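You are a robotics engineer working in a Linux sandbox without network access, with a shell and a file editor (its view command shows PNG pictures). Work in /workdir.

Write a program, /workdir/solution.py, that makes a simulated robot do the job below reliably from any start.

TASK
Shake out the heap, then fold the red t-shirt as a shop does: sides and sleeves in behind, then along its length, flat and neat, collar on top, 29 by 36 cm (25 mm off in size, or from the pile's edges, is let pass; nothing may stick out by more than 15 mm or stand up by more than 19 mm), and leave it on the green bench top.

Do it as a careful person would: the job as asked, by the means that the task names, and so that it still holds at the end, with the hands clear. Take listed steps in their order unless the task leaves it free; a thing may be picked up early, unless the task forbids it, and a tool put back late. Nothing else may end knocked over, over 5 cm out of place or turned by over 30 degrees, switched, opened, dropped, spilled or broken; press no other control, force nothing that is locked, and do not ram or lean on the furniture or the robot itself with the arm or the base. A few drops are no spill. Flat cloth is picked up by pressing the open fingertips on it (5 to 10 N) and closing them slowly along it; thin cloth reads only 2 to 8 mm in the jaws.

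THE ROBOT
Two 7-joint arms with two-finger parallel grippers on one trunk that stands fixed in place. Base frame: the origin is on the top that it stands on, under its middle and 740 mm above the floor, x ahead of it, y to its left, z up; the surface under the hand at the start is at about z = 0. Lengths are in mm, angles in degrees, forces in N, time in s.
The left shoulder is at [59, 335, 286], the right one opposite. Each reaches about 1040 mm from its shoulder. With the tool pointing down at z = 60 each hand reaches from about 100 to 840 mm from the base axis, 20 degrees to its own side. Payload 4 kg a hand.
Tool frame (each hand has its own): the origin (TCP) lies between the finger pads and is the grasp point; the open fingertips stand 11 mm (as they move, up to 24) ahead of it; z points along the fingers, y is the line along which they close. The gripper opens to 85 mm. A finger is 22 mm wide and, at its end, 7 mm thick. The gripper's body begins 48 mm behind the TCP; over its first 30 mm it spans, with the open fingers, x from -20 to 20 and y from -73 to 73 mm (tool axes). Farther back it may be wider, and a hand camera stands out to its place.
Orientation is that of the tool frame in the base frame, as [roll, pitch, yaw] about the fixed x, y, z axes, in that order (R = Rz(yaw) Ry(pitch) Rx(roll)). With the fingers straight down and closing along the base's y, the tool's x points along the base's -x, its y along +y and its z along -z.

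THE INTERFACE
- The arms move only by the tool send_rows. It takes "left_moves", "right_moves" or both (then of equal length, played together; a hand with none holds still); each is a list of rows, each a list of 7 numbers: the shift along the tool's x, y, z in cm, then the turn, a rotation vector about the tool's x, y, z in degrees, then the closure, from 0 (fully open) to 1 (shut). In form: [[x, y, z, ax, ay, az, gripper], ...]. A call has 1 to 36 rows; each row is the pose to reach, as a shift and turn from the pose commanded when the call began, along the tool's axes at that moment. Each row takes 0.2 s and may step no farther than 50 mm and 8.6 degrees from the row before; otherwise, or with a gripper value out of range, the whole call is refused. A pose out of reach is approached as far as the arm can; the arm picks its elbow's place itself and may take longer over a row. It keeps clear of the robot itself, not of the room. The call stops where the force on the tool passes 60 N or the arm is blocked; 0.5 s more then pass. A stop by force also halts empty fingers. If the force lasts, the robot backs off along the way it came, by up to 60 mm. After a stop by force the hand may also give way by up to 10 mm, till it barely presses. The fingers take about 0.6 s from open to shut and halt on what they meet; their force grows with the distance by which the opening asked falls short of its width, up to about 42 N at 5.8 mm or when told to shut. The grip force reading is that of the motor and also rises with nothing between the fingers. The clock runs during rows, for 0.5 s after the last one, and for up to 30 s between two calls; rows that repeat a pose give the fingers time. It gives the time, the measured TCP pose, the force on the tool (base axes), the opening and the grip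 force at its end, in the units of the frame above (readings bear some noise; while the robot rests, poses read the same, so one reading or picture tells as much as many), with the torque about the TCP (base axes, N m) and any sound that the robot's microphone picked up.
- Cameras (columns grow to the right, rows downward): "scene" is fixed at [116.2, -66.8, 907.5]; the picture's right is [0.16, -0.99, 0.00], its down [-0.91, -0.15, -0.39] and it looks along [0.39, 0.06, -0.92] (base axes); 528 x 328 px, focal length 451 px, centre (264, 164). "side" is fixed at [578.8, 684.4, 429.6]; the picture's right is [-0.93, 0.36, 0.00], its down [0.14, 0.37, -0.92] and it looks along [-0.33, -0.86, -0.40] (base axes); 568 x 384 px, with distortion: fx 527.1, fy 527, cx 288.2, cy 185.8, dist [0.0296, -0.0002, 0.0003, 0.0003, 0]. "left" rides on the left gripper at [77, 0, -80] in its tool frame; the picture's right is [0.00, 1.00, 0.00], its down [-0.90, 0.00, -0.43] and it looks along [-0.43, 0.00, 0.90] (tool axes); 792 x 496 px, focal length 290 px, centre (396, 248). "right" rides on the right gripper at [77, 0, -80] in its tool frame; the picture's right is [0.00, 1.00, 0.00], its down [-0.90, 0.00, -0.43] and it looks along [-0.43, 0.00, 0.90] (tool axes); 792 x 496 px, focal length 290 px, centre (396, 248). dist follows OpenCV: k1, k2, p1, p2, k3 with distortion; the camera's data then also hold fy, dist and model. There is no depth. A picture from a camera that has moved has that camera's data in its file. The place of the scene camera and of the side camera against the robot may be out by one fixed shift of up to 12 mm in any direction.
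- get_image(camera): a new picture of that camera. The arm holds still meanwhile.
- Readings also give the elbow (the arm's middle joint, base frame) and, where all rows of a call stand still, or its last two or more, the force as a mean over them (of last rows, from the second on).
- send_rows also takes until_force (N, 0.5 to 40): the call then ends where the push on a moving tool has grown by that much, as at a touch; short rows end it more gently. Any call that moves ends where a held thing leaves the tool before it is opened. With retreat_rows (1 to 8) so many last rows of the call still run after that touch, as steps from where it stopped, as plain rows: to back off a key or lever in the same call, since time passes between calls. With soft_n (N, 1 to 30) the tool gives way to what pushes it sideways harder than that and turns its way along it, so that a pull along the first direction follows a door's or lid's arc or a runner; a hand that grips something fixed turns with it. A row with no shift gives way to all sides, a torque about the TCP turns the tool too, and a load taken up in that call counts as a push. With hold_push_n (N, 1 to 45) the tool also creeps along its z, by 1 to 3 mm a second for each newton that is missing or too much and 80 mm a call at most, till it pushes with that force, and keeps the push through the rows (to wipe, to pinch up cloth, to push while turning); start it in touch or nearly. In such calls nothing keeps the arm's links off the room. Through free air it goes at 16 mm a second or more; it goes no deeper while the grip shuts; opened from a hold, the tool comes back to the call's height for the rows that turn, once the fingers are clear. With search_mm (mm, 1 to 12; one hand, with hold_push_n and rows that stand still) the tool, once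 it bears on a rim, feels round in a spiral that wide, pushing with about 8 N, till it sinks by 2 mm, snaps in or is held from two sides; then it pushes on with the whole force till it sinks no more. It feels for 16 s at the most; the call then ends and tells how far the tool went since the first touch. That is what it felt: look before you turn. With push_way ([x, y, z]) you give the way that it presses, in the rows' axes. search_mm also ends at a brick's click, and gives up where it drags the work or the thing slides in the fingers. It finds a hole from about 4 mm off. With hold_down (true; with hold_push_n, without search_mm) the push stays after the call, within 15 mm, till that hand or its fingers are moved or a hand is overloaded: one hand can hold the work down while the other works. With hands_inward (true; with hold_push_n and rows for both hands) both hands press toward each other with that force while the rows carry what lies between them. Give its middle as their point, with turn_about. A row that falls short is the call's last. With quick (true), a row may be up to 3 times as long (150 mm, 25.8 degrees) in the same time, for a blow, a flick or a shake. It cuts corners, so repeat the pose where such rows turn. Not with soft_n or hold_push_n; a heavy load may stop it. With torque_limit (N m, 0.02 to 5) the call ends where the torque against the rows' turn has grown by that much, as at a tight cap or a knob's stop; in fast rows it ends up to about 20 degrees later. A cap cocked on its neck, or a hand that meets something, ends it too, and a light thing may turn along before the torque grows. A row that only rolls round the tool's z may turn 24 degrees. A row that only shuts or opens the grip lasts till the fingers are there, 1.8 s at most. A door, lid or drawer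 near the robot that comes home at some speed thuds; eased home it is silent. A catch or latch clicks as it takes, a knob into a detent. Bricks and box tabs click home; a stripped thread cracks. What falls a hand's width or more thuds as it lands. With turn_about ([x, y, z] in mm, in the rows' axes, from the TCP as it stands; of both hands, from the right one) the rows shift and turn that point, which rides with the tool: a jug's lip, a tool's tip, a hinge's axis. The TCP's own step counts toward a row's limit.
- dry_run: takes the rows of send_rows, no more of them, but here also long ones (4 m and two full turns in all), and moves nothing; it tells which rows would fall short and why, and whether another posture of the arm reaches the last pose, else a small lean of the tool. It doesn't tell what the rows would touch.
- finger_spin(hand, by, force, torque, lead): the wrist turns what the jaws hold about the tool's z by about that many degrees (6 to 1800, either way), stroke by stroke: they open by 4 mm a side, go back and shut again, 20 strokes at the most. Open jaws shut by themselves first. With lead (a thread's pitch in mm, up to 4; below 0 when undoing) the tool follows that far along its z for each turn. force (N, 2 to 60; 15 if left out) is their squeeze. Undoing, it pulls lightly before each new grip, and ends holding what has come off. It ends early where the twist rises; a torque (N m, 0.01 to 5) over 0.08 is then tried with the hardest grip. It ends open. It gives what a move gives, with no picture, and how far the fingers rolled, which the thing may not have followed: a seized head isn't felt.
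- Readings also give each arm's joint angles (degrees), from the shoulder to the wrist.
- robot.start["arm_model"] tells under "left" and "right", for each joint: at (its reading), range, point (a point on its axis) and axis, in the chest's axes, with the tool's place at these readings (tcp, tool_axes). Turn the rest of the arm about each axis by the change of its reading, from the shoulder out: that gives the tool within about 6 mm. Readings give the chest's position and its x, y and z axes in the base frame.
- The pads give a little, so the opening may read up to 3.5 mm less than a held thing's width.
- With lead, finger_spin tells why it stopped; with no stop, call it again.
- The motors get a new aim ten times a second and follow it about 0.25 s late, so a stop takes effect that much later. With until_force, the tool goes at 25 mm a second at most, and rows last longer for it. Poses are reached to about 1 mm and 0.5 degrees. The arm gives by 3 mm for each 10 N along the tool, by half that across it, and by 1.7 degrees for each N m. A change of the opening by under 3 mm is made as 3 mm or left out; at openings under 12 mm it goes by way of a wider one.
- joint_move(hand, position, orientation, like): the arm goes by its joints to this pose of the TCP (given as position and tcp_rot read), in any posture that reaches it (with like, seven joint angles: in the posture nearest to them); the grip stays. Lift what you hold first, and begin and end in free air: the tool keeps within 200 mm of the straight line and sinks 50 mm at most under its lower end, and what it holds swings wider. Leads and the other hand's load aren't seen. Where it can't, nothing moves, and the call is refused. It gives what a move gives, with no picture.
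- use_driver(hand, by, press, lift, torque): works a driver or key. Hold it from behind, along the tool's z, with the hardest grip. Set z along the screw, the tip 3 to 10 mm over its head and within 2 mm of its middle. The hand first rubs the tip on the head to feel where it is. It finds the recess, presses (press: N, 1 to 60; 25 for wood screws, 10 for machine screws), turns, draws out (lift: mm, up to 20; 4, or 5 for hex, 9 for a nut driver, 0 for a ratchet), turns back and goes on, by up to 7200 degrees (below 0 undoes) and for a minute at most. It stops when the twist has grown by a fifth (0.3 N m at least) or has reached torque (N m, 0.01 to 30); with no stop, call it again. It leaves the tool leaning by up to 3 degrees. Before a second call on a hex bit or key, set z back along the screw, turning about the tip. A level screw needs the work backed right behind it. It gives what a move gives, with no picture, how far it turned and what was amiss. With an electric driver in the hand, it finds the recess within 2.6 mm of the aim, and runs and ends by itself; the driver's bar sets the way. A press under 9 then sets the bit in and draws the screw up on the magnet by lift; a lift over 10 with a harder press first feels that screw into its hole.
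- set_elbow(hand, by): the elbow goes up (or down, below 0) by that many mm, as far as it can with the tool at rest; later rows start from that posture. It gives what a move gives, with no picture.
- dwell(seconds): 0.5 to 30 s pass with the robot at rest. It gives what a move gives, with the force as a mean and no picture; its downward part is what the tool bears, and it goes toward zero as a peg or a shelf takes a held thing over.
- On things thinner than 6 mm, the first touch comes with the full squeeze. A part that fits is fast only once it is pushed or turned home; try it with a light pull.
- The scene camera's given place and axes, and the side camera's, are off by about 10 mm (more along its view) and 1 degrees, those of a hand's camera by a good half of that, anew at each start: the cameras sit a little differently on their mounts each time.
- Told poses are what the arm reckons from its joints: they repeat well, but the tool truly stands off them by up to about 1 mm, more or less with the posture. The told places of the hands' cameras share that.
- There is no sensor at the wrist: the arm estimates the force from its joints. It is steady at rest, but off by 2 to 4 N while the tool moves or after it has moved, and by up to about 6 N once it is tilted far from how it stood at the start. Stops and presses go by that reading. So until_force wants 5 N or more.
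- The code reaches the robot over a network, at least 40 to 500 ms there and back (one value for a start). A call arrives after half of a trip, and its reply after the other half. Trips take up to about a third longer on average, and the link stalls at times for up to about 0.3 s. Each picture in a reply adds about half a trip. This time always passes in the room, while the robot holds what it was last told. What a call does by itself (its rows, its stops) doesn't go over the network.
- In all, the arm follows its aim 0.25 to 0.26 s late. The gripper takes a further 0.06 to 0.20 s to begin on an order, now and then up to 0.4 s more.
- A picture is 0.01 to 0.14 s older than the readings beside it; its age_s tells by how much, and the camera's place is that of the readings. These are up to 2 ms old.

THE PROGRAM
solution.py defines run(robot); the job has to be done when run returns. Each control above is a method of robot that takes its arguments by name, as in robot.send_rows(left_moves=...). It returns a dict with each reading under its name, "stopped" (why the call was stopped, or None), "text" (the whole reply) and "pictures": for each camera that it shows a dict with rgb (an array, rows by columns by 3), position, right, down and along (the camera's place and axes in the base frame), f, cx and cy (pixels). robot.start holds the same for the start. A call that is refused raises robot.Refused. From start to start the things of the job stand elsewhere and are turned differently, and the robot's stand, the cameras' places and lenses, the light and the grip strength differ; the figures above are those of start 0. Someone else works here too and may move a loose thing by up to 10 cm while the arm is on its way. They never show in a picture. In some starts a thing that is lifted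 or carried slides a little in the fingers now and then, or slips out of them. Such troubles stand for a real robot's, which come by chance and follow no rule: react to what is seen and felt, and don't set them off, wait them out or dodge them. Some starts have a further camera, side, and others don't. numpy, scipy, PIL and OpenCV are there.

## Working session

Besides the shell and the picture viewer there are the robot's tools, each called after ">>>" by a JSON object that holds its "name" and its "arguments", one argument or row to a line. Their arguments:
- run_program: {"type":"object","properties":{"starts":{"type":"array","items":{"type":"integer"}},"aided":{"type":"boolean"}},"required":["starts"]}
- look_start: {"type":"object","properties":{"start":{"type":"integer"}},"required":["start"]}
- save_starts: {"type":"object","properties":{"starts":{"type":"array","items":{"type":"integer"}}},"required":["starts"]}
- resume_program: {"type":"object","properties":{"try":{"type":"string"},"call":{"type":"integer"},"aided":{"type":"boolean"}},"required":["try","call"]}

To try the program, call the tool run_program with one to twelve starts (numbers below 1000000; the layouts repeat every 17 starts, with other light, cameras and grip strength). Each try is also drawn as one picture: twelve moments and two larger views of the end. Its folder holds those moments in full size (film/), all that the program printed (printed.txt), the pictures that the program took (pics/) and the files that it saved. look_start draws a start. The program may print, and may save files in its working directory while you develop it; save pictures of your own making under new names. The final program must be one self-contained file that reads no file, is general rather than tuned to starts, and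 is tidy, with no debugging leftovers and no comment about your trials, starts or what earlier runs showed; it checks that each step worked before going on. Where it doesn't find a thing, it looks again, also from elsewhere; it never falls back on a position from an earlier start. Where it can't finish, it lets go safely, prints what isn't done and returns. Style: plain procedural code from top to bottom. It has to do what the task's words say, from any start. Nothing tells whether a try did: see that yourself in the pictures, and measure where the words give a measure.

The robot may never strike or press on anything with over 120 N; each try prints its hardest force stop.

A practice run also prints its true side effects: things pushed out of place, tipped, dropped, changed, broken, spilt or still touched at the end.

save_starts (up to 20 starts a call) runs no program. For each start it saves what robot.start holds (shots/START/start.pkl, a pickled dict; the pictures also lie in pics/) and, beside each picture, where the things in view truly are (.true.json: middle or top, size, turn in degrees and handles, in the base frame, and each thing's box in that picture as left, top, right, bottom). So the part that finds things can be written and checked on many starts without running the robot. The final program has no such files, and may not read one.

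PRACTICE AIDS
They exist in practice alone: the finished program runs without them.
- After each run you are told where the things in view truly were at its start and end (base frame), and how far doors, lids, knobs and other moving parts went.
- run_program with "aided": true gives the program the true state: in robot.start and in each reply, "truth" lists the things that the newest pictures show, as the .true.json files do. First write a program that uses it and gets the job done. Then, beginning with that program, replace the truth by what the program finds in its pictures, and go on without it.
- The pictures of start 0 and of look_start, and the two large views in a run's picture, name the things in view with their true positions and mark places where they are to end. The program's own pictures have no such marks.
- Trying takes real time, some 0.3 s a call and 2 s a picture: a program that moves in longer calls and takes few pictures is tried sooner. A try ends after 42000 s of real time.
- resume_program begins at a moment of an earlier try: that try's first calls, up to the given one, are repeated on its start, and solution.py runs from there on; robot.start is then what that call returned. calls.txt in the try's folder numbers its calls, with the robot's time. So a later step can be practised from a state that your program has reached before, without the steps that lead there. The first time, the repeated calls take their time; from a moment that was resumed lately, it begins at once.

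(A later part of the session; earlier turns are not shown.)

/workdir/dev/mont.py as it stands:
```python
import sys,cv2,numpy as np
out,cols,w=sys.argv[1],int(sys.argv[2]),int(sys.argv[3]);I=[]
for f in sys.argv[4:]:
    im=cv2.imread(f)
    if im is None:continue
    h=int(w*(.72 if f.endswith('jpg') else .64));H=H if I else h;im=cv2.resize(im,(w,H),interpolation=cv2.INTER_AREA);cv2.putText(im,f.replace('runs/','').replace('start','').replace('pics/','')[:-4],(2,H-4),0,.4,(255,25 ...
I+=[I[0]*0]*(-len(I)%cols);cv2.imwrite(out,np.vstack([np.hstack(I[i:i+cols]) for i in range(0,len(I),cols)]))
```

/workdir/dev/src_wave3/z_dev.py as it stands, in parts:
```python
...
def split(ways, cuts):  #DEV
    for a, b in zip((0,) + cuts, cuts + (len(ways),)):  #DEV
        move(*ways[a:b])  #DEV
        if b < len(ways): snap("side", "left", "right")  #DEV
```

View /workdir/v/b.png

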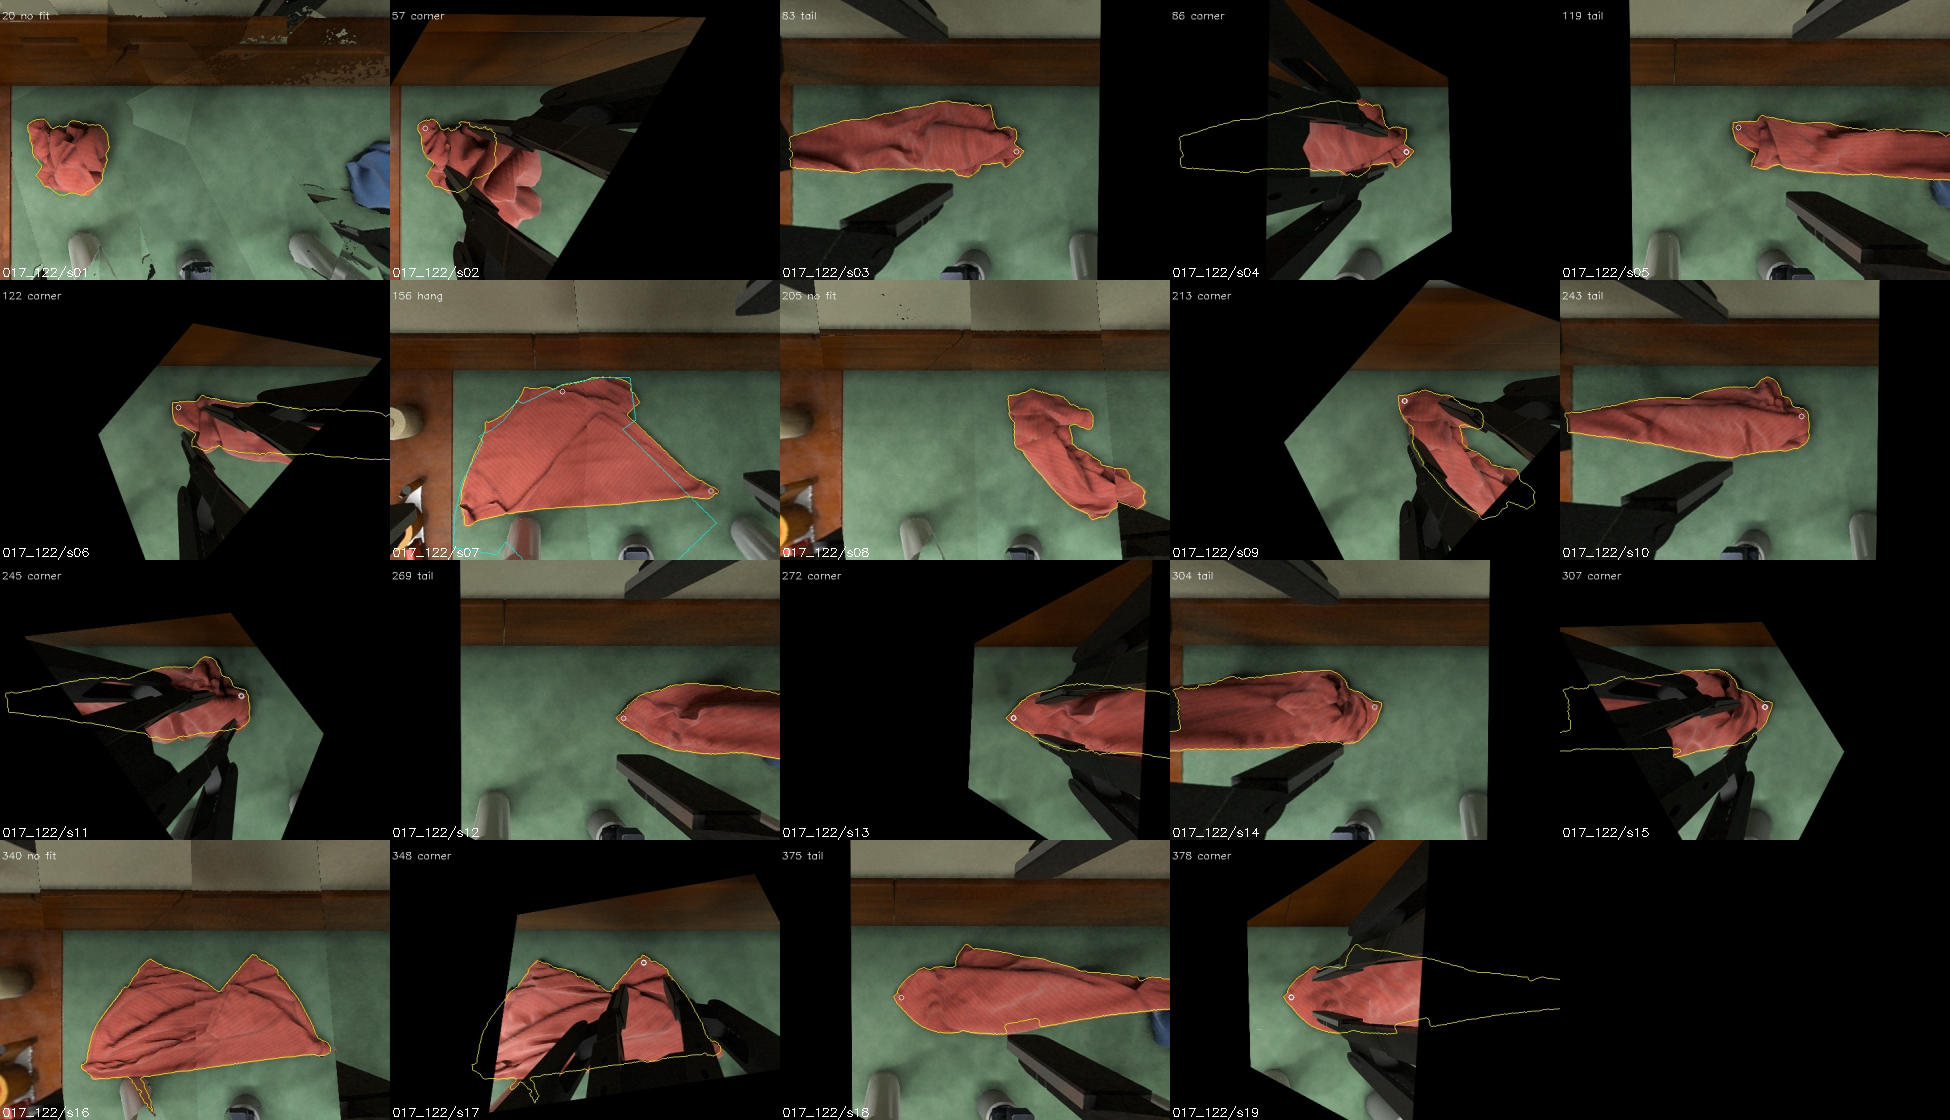

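```bash
cd /workdir && f() { for x in $1/s*.jpg; do echo $x; done; }; python3 dev/mont.py v/b.png 6 330 $(f runs/017_start109 | sed -n '7,14p') $(f runs/017_start114 | sed -n '7,20p') $(f runs/017_start132 | sed -n '5,12p'); sed -n 1,128p src/b_vision.py
```

```text
# ---------------------------------------------------------------- pictures

CELL = 2.0
CORNER = np.array([-400.0, -1100.0])
GRID = np.stack(np.meshgrid(CORNER[0] + CELL * np.arange(700), CORNER[1] + CELL * np.arange(1100), indexing="ij"),
                -1).astype(np.float32)


def shoot(camera):
    return labelled(W["robot"].get_image(camera=camera)["pictures"][camera], camera)


def labelled(picture, camera):
    """A picture with its camera's name and the pixels that the hand's own fingers leave free."""
    free = np.ones(np.shape(picture["rgb"])[:2], np.uint8)
    if camera in HANDS:
        half, tips = W["state"][camera][4] / 2, tips_ahead(W["state"][camera][4]) + 4
        for side in (1, -1):
            finger = np.array([(-14, half - 5, tips), (-14, half + 11, tips), (14, half - 5, tips - 10),
                               (16, half + 27, -24), (22, half + 60, -50), (40, half - 12, -40)]) * [1, side, 1]
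            seen = (finger - [77, 0, -80]) @ np.array([[0, 1, 0], [-0.902, 0, -0.431], [-0.431, 0, 0.902]]).T
            pixels = [picture["cx"], picture["cy"]] + picture["f"] * seen[:, :2] / seen[:, 2:]
            cv2.fillConvexPoly(free, cv2.convexHull(pixels.astype(np.int32)), 0)
        free[int(picture["cy"] + 0.74 * picture["f"]):] = 0
    return dict(picture, name=camera, free=free > 0)


def camera_of(picture, fix=None):
    """The camera's place and its axes (columns), set right by what the survey found."""
    axes = np.array([picture[k] for k in ("right", "down", "along")], float).T
    if fix is None:
        fix = W["fix"].get(picture["name"], np.zeros(6))
    return picture["position"] + axes @ fix[:3], axes @ Rot.from_rotvec(fix[3:], degrees=True).as_matrix()


def to_bench(picture, pixels, fix=None):
    """Where the rays through these pixels meet the bench top, and how long they are."""
    place, axes = camera_of(picture, fix)
    rays = np.c_[(pixels + 0.5 - [picture["cx"], picture["cy"]]) / picture["f"], np.ones(len(pixels))] @ axes.T
    depth = place[2] / np.maximum(-rays[:, 2], 0.05)
    return place[:2] + rays[:, :2] * depth[:, None], depth * np.linalg.norm(rays, axis=1)


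def sample(picture, image, points, height):
    """An image's values at points of a level plane; zero where the camera doesn't see them."""
    place, axes = camera_of(picture)
    seen = points @ axes[:2].astype(np.float32) + ((at((0, 0), height) - place) @ axes).astype(np.float32)
    scale = np.float32(picture["f"]) / np.maximum(seen[..., 2], 1e-3)
    return cv2.remap(image, (seen[..., 0] * scale + np.float32(picture["cx"] - 0.5)).clip(-9, 9999),
                     (seen[..., 1] * scale + np.float32(picture["cy"] - 0.5)).clip(-9, 9999), cv2.INTER_LINEAR)


def colours(picture):
    """Masks of the red cloth, the green top and brown wood."""
    rgb = cv2.GaussianBlur(np.asarray(picture["rgb"], np.float32), (0, 0), 0.7) + 4
    red, blue = np.log(rgb[..., 0] / rgb[..., 1]), np.log(rgb[..., 2] / rgb[..., 1])
    if picture["name"] not in W["cast"]:
        greenish = (red < -0.1) & (blue < -0.05) & (rgb[..., 1] > 35) & picture["free"]
        if greenish.sum() > 2000:
            W["cast"][picture["name"]] = np.median(red[greenish]), np.median(blue[greenish])
    top_red, top_blue = W["cast"].get(picture["name"], (-0.35, -0.3))
    red, blue = red - top_red, blue - top_blue
    warm = (red > 0.65) & picture["free"]
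    cloth = warm & (blue > -0.14) & (blue + 0.9 * red > 0.67)
    return cloth, (red < 0.14) & (np.abs(blue) < 0.16) & (rgb[..., 1] > 20) & picture["free"], warm & ~cloth


def cell_of(points):
    index = np.round((np.asarray(points) - CORNER) / CELL).astype(int)
    return index[..., 0].clip(0, GRID.shape[0] - 1), index[..., 1].clip(0, GRID.shape[1] - 1)


def disc(radius):
    return cv2.getStructuringElement(cv2.MORPH_ELLIPSE, (2 * int(radius / CELL) + 1,) * 2)


def evidence(pictures, points=GRID, height=2.0):
    """For each picture and each cell of the bench, how much it shows cloth and how much bare top."""
    seen = []
    for picture in pictures:
        red, green, wood = colours(picture)
        seen.append(sample(picture, np.dstack([red, green | wood]).astype(np.float32), points, height))
    return np.moveaxis(seen, -1, 0)


def shirt_mask(pictures, footprint=False, height=2.0):
    """The shirt as seen from above; with footprint, only where no picture shows the bare top."""
    cloth, bare = evidence(pictures, GRID, height)
    if footprint:
        mask = (cloth.max(0) > 0.5) & (bare.max(0) < 0.5)
    else:
        near = np.array([1 / np.maximum(((GRID - np.float32(p["position"][:2])) ** 2).sum(-1) + p["position"][2] ** 2,
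                                        1) ** 2 for p in pictures])
        mask = (((cloth - bare) * near).sum(0) > 0) & (cloth.max(0) > 0.3)
    mask = cv2.morphologyEx((mask & W["area"]).astype(np.uint8), cv2.MORPH_OPEN, disc(3))
    count, labels, stats, _ = cv2.connectedComponentsWithStats(cv2.morphologyEx(mask, cv2.MORPH_CLOSE, disc(4)))
    on_bench = np.bincount(labels[W["top"]], minlength=count)[1:]
    if count < 2 or on_bench.max() * CELL ** 2 < 1000:
        return None
    outer = cv2.findContours((labels == 1 + on_bench.argmax()).astype(np.uint8), cv2.RETR_EXTERNAL,
                             cv2.CHAIN_APPROX_NONE)[0]
    return cv2.drawContours(np.zeros_like(mask), outer, 0, 1, -1)


def outline_of(mask):
    contour = max(cv2.findContours(mask, cv2.RETR_EXTERNAL, cv2.CHAIN_APPROX_NONE)[0], key=len)
    return CORNER + CELL * contour[:, 0, ::-1]


# ---------------------------------------------------------------- the room

def green_rim(picture):
    """Pixels on the rim of the green top, the rim's direction at each, and some pixels from its inside."""
    green = cv2.morphologyEx(colours(picture)[1].astype(np.uint8), cv2.MORPH_OPEN, np.ones((7, 7)))
    count, labels, stats, _ = cv2.connectedComponentsWithStats(green)
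    green = ((stats[:, cv2.CC_STAT_AREA] > 5000)[labels] & (green > 0)).astype(np.uint8)
    rim = cv2.morphologyEx(green, cv2.MORPH_GRADIENT, np.ones((3, 3)))
    rim &= cv2.erode(picture["free"].astype(np.uint8), np.ones((13, 13)), borderValue=0)
    rows, columns = [index[::5] for index in np.nonzero(rim)]
    slope = np.gradient(cv2.GaussianBlur(green.astype(np.float32), (0, 0), 4))
    along = np.c_[slope[0][rows, columns], -slope[1][rows, columns]]
    along /= np.maximum(np.linalg.norm(along, axis=1, keepdims=True), 1e-9)
    return np.c_[columns, rows].astype(float), along, 4.0 * np.argwhere(green[::4, ::4])[:, ::-1]


def fit_bench(pictures):
```

View /workdir/v/b.png

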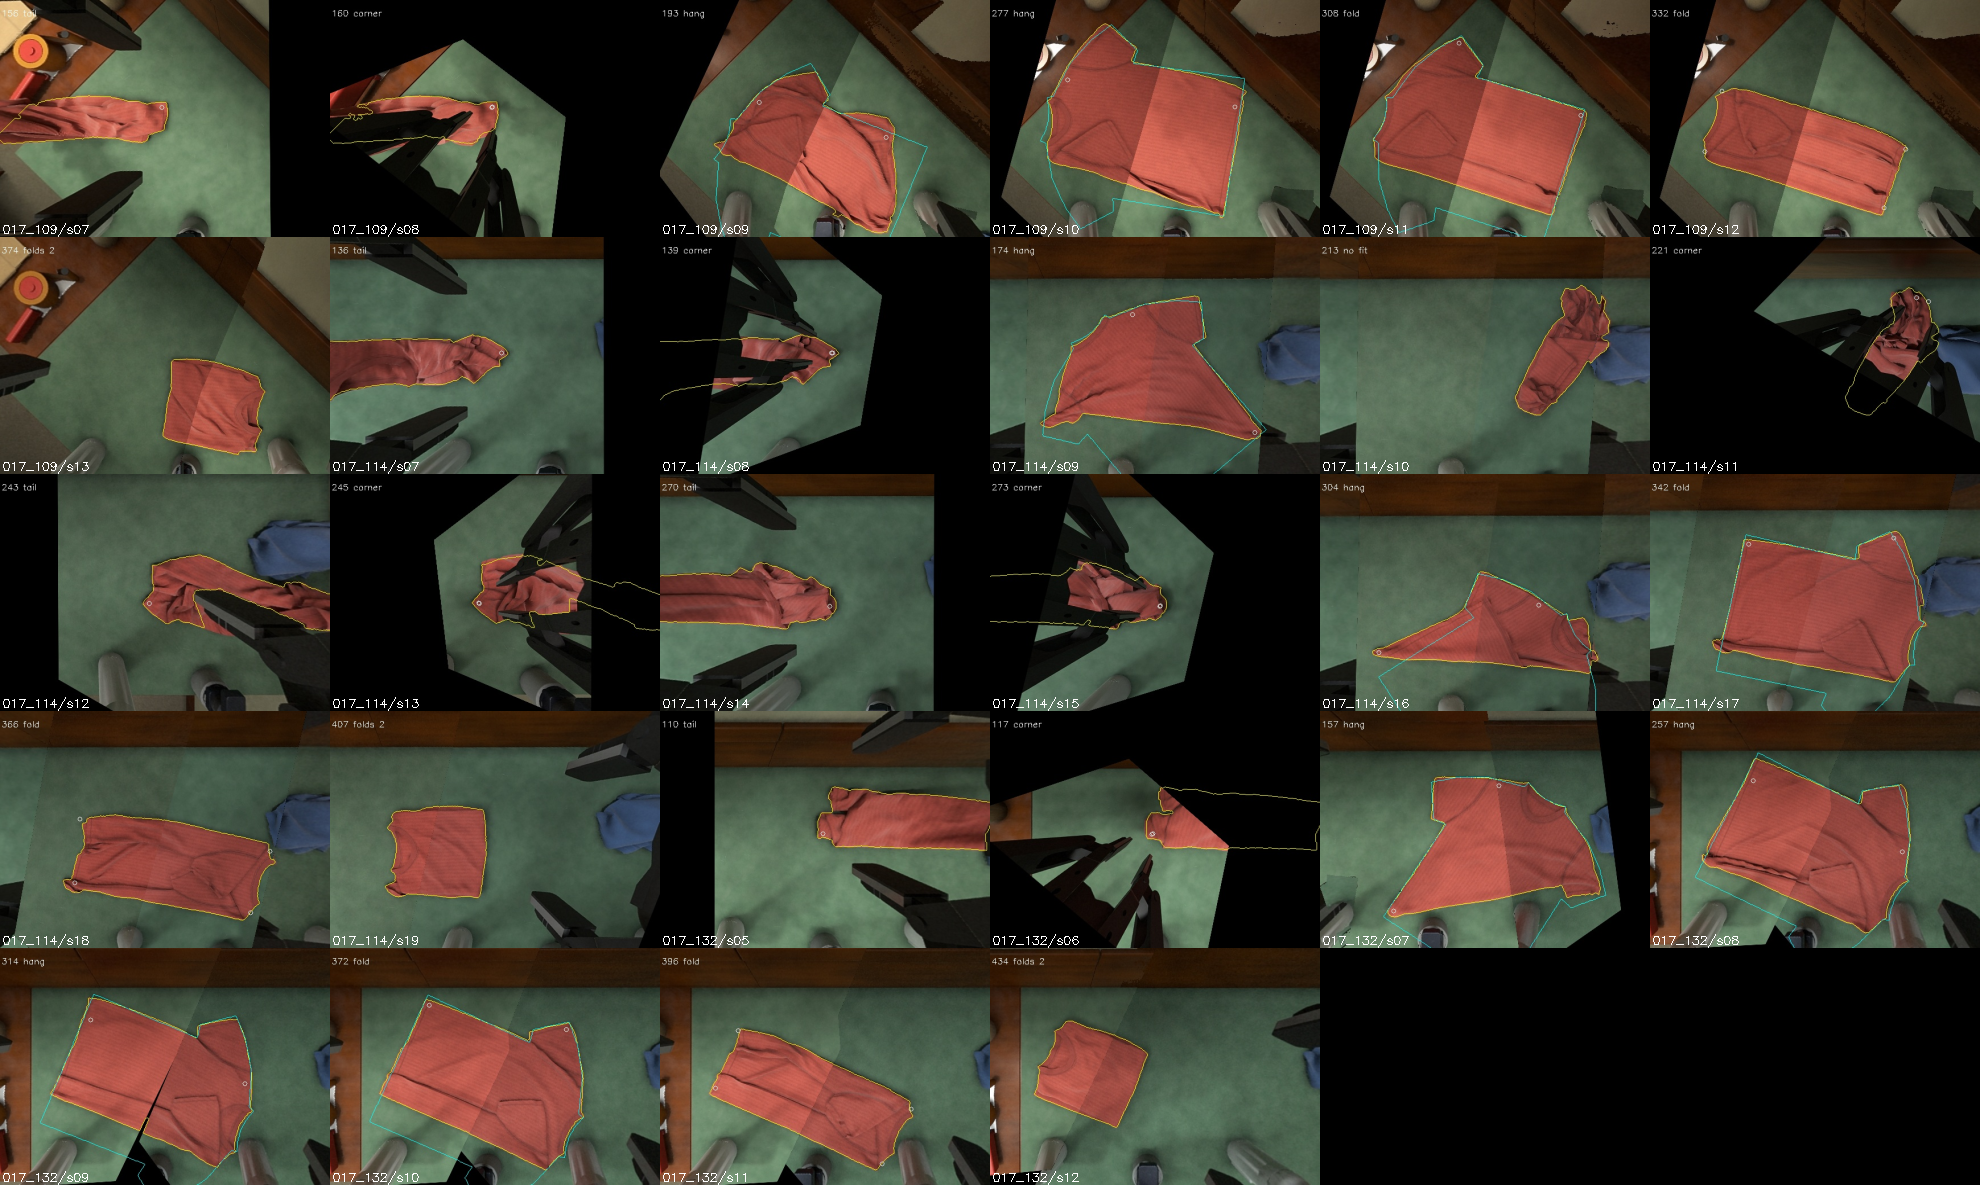

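```bash
cd /workdir && cat dev/hm.py; cat > dev/t21.py <<'E'
# zoomed side views of the pile: run:idx:idx..
import sys,json,cv2,numpy as np
ims=[]
for a in sys.argv[1:]:
    run,*ks=a.split(':');box=None;row=[]
    for k in ks[::-1]:
        im=cv2.imread(f'/workdir/runs/{run}/pics/{int(k):03d}_side.png');f=im.astype(float)+4
        if box is None:
            m=((f[...,2]/f[...,1]>1.7)&(f[...,0]/f[...,1]>.8)).astype(np.uint8);n,l,s,c=cv2.connectedComponentsWithStats(cv2.morphologyEx(m,cv2.MORPH_OPEN,np.ones((3,3))));x,y,w,h,_=s[1+s[1:,4].argmax()];box=(x+w/2,y+h/2,w*1.15)
        s=640/box[2];M=np.array([[s,0,320-s*box[0]],[0,s,160-s*box[1]]]);o=np.uint8(np.clip(cv2.warpAffine(im,M,(640,320),flags=cv2.INTER_CUBIC)*1.5,0,255));cv2.putText(o,f'{run} {k}',(4,312),0,.5,(255,255,255));row.append(o)
    ims.append(np.hstack(row[::-1]))
cv2.imwrite('/workdir/v/a.png',np.vstack(ims))
E
python3 dev/t21.py 017_start109:144:153:160 017_start114:176:185:192 017_start132:150:159:165 017_start133:114:123:130
```

```text
import sys; sys.path.insert(0,'/workdir/dev')
from t10 import *
def hmap(a,b,c,R=260,s=2.):
    X,Y=np.meshgrid(np.arange(c[0]+R,c[0]-R,-s),np.arange(c[1]+R,c[1]-R,-s),indexing='ij');G=np.dstack([X,Y]).astype(np.float32)
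    def feat(p):
        g=np.log(p['rgb'].astype(np.float32).sum(2)+20);return cv2.GaussianBlur(g,(0,0),.9)-cv2.GaussianBlur(g,(0,0),4)
    fa,fb=feat(a),feat(b);B=lambda x,k=4:cv2.GaussianBlur(x,(0,0),k)
    def ncc(A,Bb):return B(A*Bb)/np.sqrt(B(A*A)*B(Bb*Bb)+1e-10)
    A=S.sample(a,fa,G,0.);gr=S.sample(a,S.colours(a)[1].astype(np.float32),G,0.)*S.sample(b,S.colours(b)[1].astype(np.float32),G,0.);gr=cv2.erode(gr,np.ones((15,15)))>.9
    best=max(((( A*S.sample(b,fb,G+np.float32([i,j]),0.))[gr].mean(),i,j) for i in range(-8,9) for j in range(-8,9)));o=np.float32(best[1:]);print(best)
    Z=np.arange(0,60,1.5);C=np.array([ncc(S.sample(a,fa,G,z),S.sample(b,fb,G+o,z)) for z in Z])
    # semi-global smoothing
    D=1-C;T=np.zeros_like(D)
    for ax in(1,2):
        for sg in(1,-1):
            V=np.moveaxis(D,ax,0)[::sg];L=V.copy()
            for i in range(1,len(V)):
                p=L[i-1];m=p.min(0);n=np.minimum(np.vstack([p[1:],p[-1:]]),np.vstack([p[:1],p[:-1]]))+.25;L[i]=V[i]+np.minimum(np.minimum(p,n),m+3)-m
            T+=np.moveaxis(L[::sg],0,ax)
    H=Z[T.argmin(0)];red=(S.sample(a,S.colours(a)[0].astype(np.float32),G,8.)>.5)&(S.sample(b,S.colours(b)[0].astype(np.float32),G+o,8.)>.5)
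    print('height pct',np.percentile(H[red],[5,25,50,75,90,98]))
    im=cv2.applyColorMap(np.uint8(H*5).clip(0,255),cv2.COLORMAP_TURBO);im[~red]//=4;im=cv2.resize(im,(520,520),interpolation=0)
    for i in range(20,260,20):
        for j in range(20,260,20):
            if red[i,j]:cv2.putText(im,f'{H[i,j]:.0f}',(2*j-6,2*i+4),0,.38,(0,0,0))
    return np.hstack([cv2.resize(np.uint8(np.clip(S.sample(p,np.ascontiguousarray(p['rgb']),G,22.)*1.5,0,255))[:,:,::-1],(520,520),interpolation=cv2.INTER_CUBIC) for p in(a,b)]+[im])
if __name__=='__main__':
    out=[]
    for a in sys.argv[1:]:
        run,i,j,x,y=a.split(':');P,L=setup(run);out.append(hmap(P[int(i)],P[int(j)],(int(x),int(y))))
    cv2.imwrite('/workdir/v/a.png',np.vstack(out))
```

View /workdir/v/a.png

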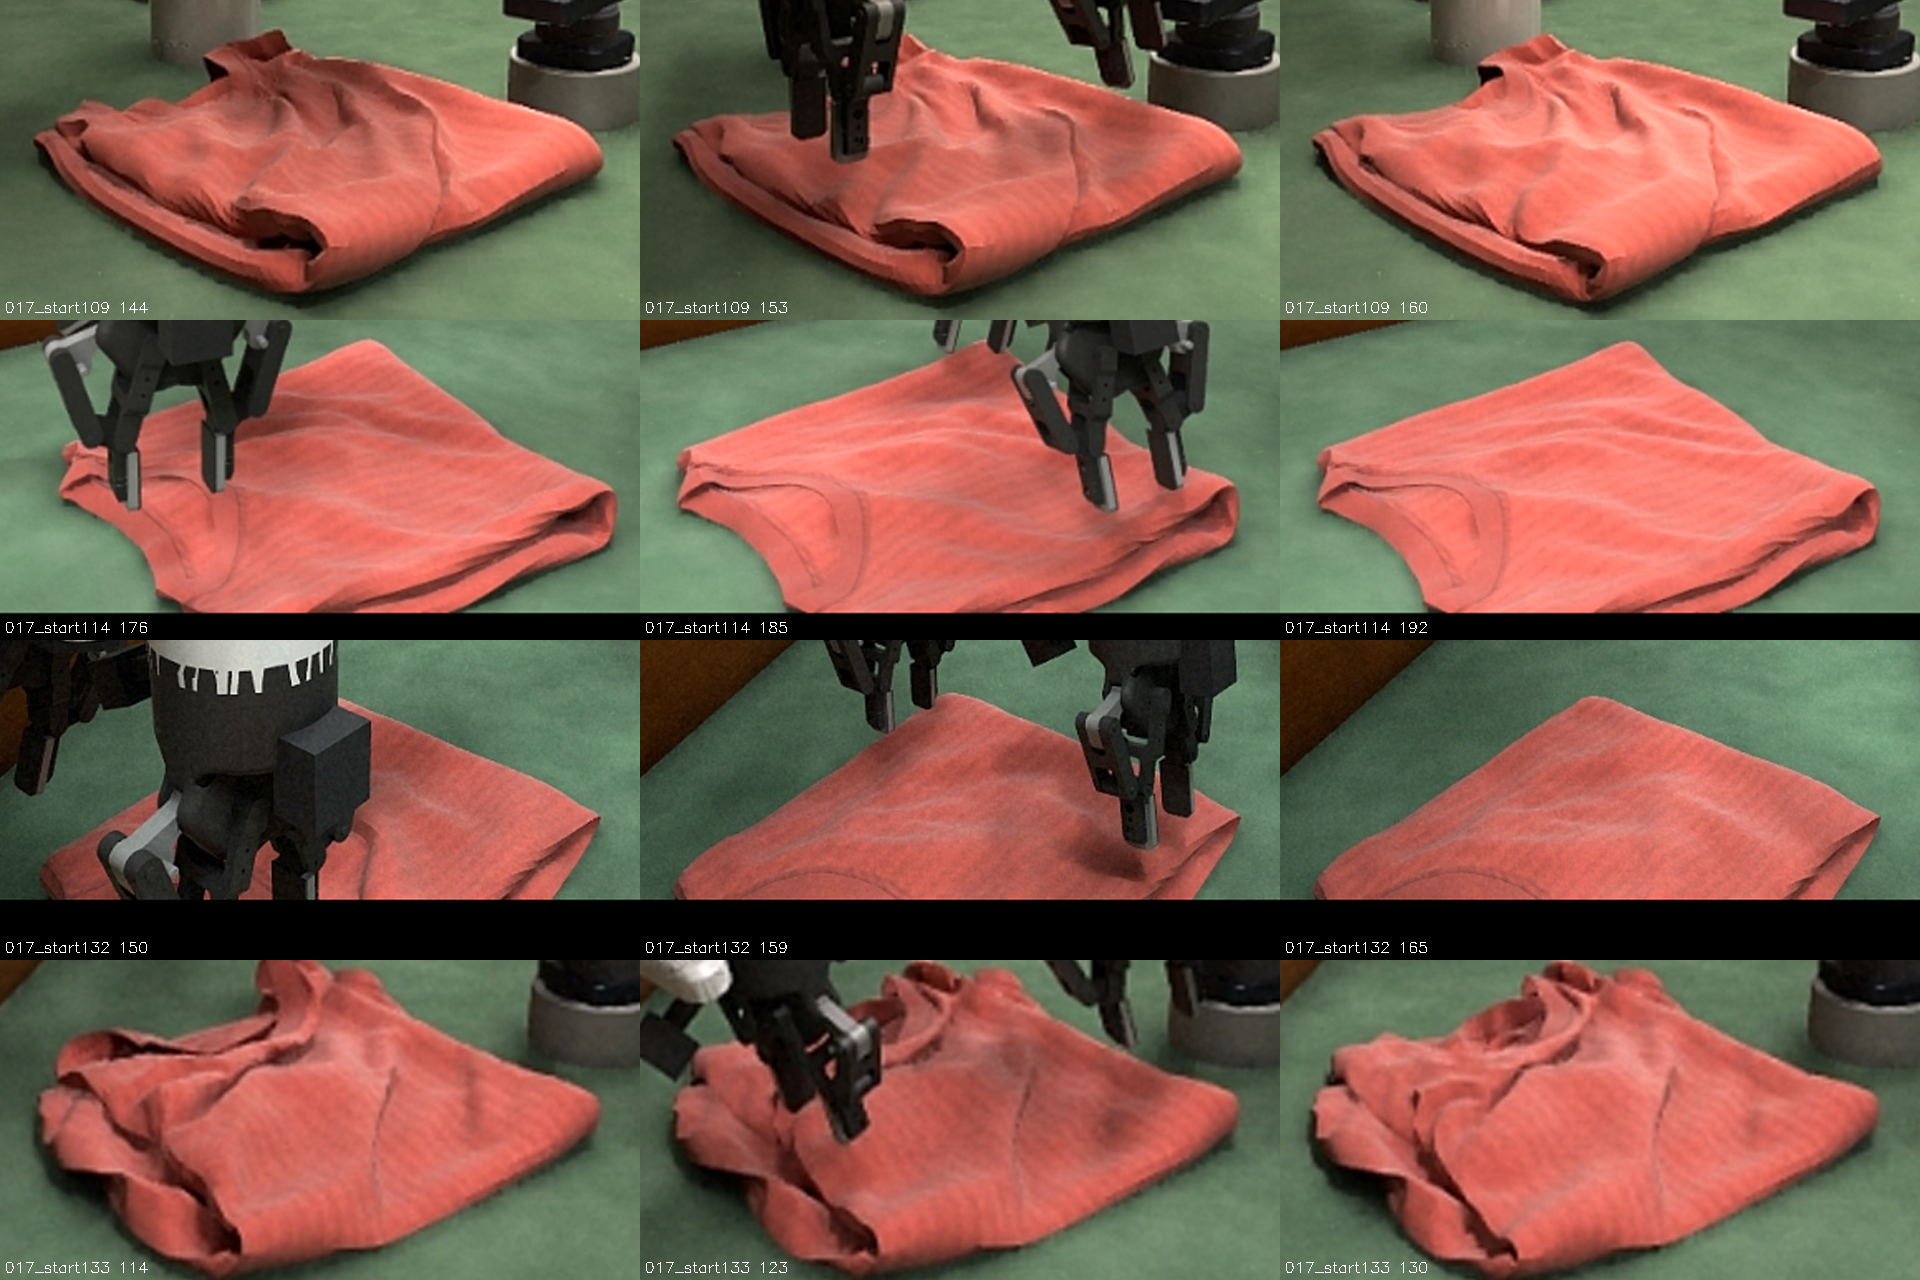

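```bash
cd /workdir; ls; ls src dev; wc -l src/*; cat build.sh
```

```text
build.sh
dev
dev_solution.py
loc
pics
runs
shots
solution.py
src
start0
v
dev:
an1.py
base0.py
cloth.py
devlog.py
e2.py
e3.py
ed.py
fl.py
heaps
hm.py
jit.py
kin.py
kmock.py
m0.py
m2.sh
mock.py
mont.py
motion.py
or.py
pl.py
probe.py
prof.py
rect.py
src_wave2
src_wave3
src_wave4
src_wave5
sum.sh
sv.py
t1.py
t10.py
t11.py
t12.py
t13.py
t14.py
t15.py
t16.py
t2.py
t20.py
t21.py
t3.py
t4.py
t5.py
t6.py
t7.py
t8.py
t9.py
wave1.py
wave2.py
wave2_solution.py
x1.py
x10.py
x2.py
x3.py
x4.py
x5.py
x6.py
x7.py
x8.py
x9.py

src:
a_motion.py
b_vision.py
c_shirt.py
d_hands.py
d_plans.py
e_steps.py
z_dev.py
  357 src/a_motion.py
  241 src/b_vision.py
  275 src/c_shirt.py
  196 src/d_hands.py
   83 src/d_plans.py
  286 src/e_steps.py
   60 src/z_dev.py
 1498 total
#!/bin/bash
# dev build -> $1 (default dev_solution.py); "final" strips the DEV lines into solution.py
cd /workdir
if [ "$1" = final ]; then cat src/[a-y]_*.py | grep -v '#DEV$' > solution.py; else cat src/[a-z]_*.py > ${1:-dev_solution.py}; fi
```

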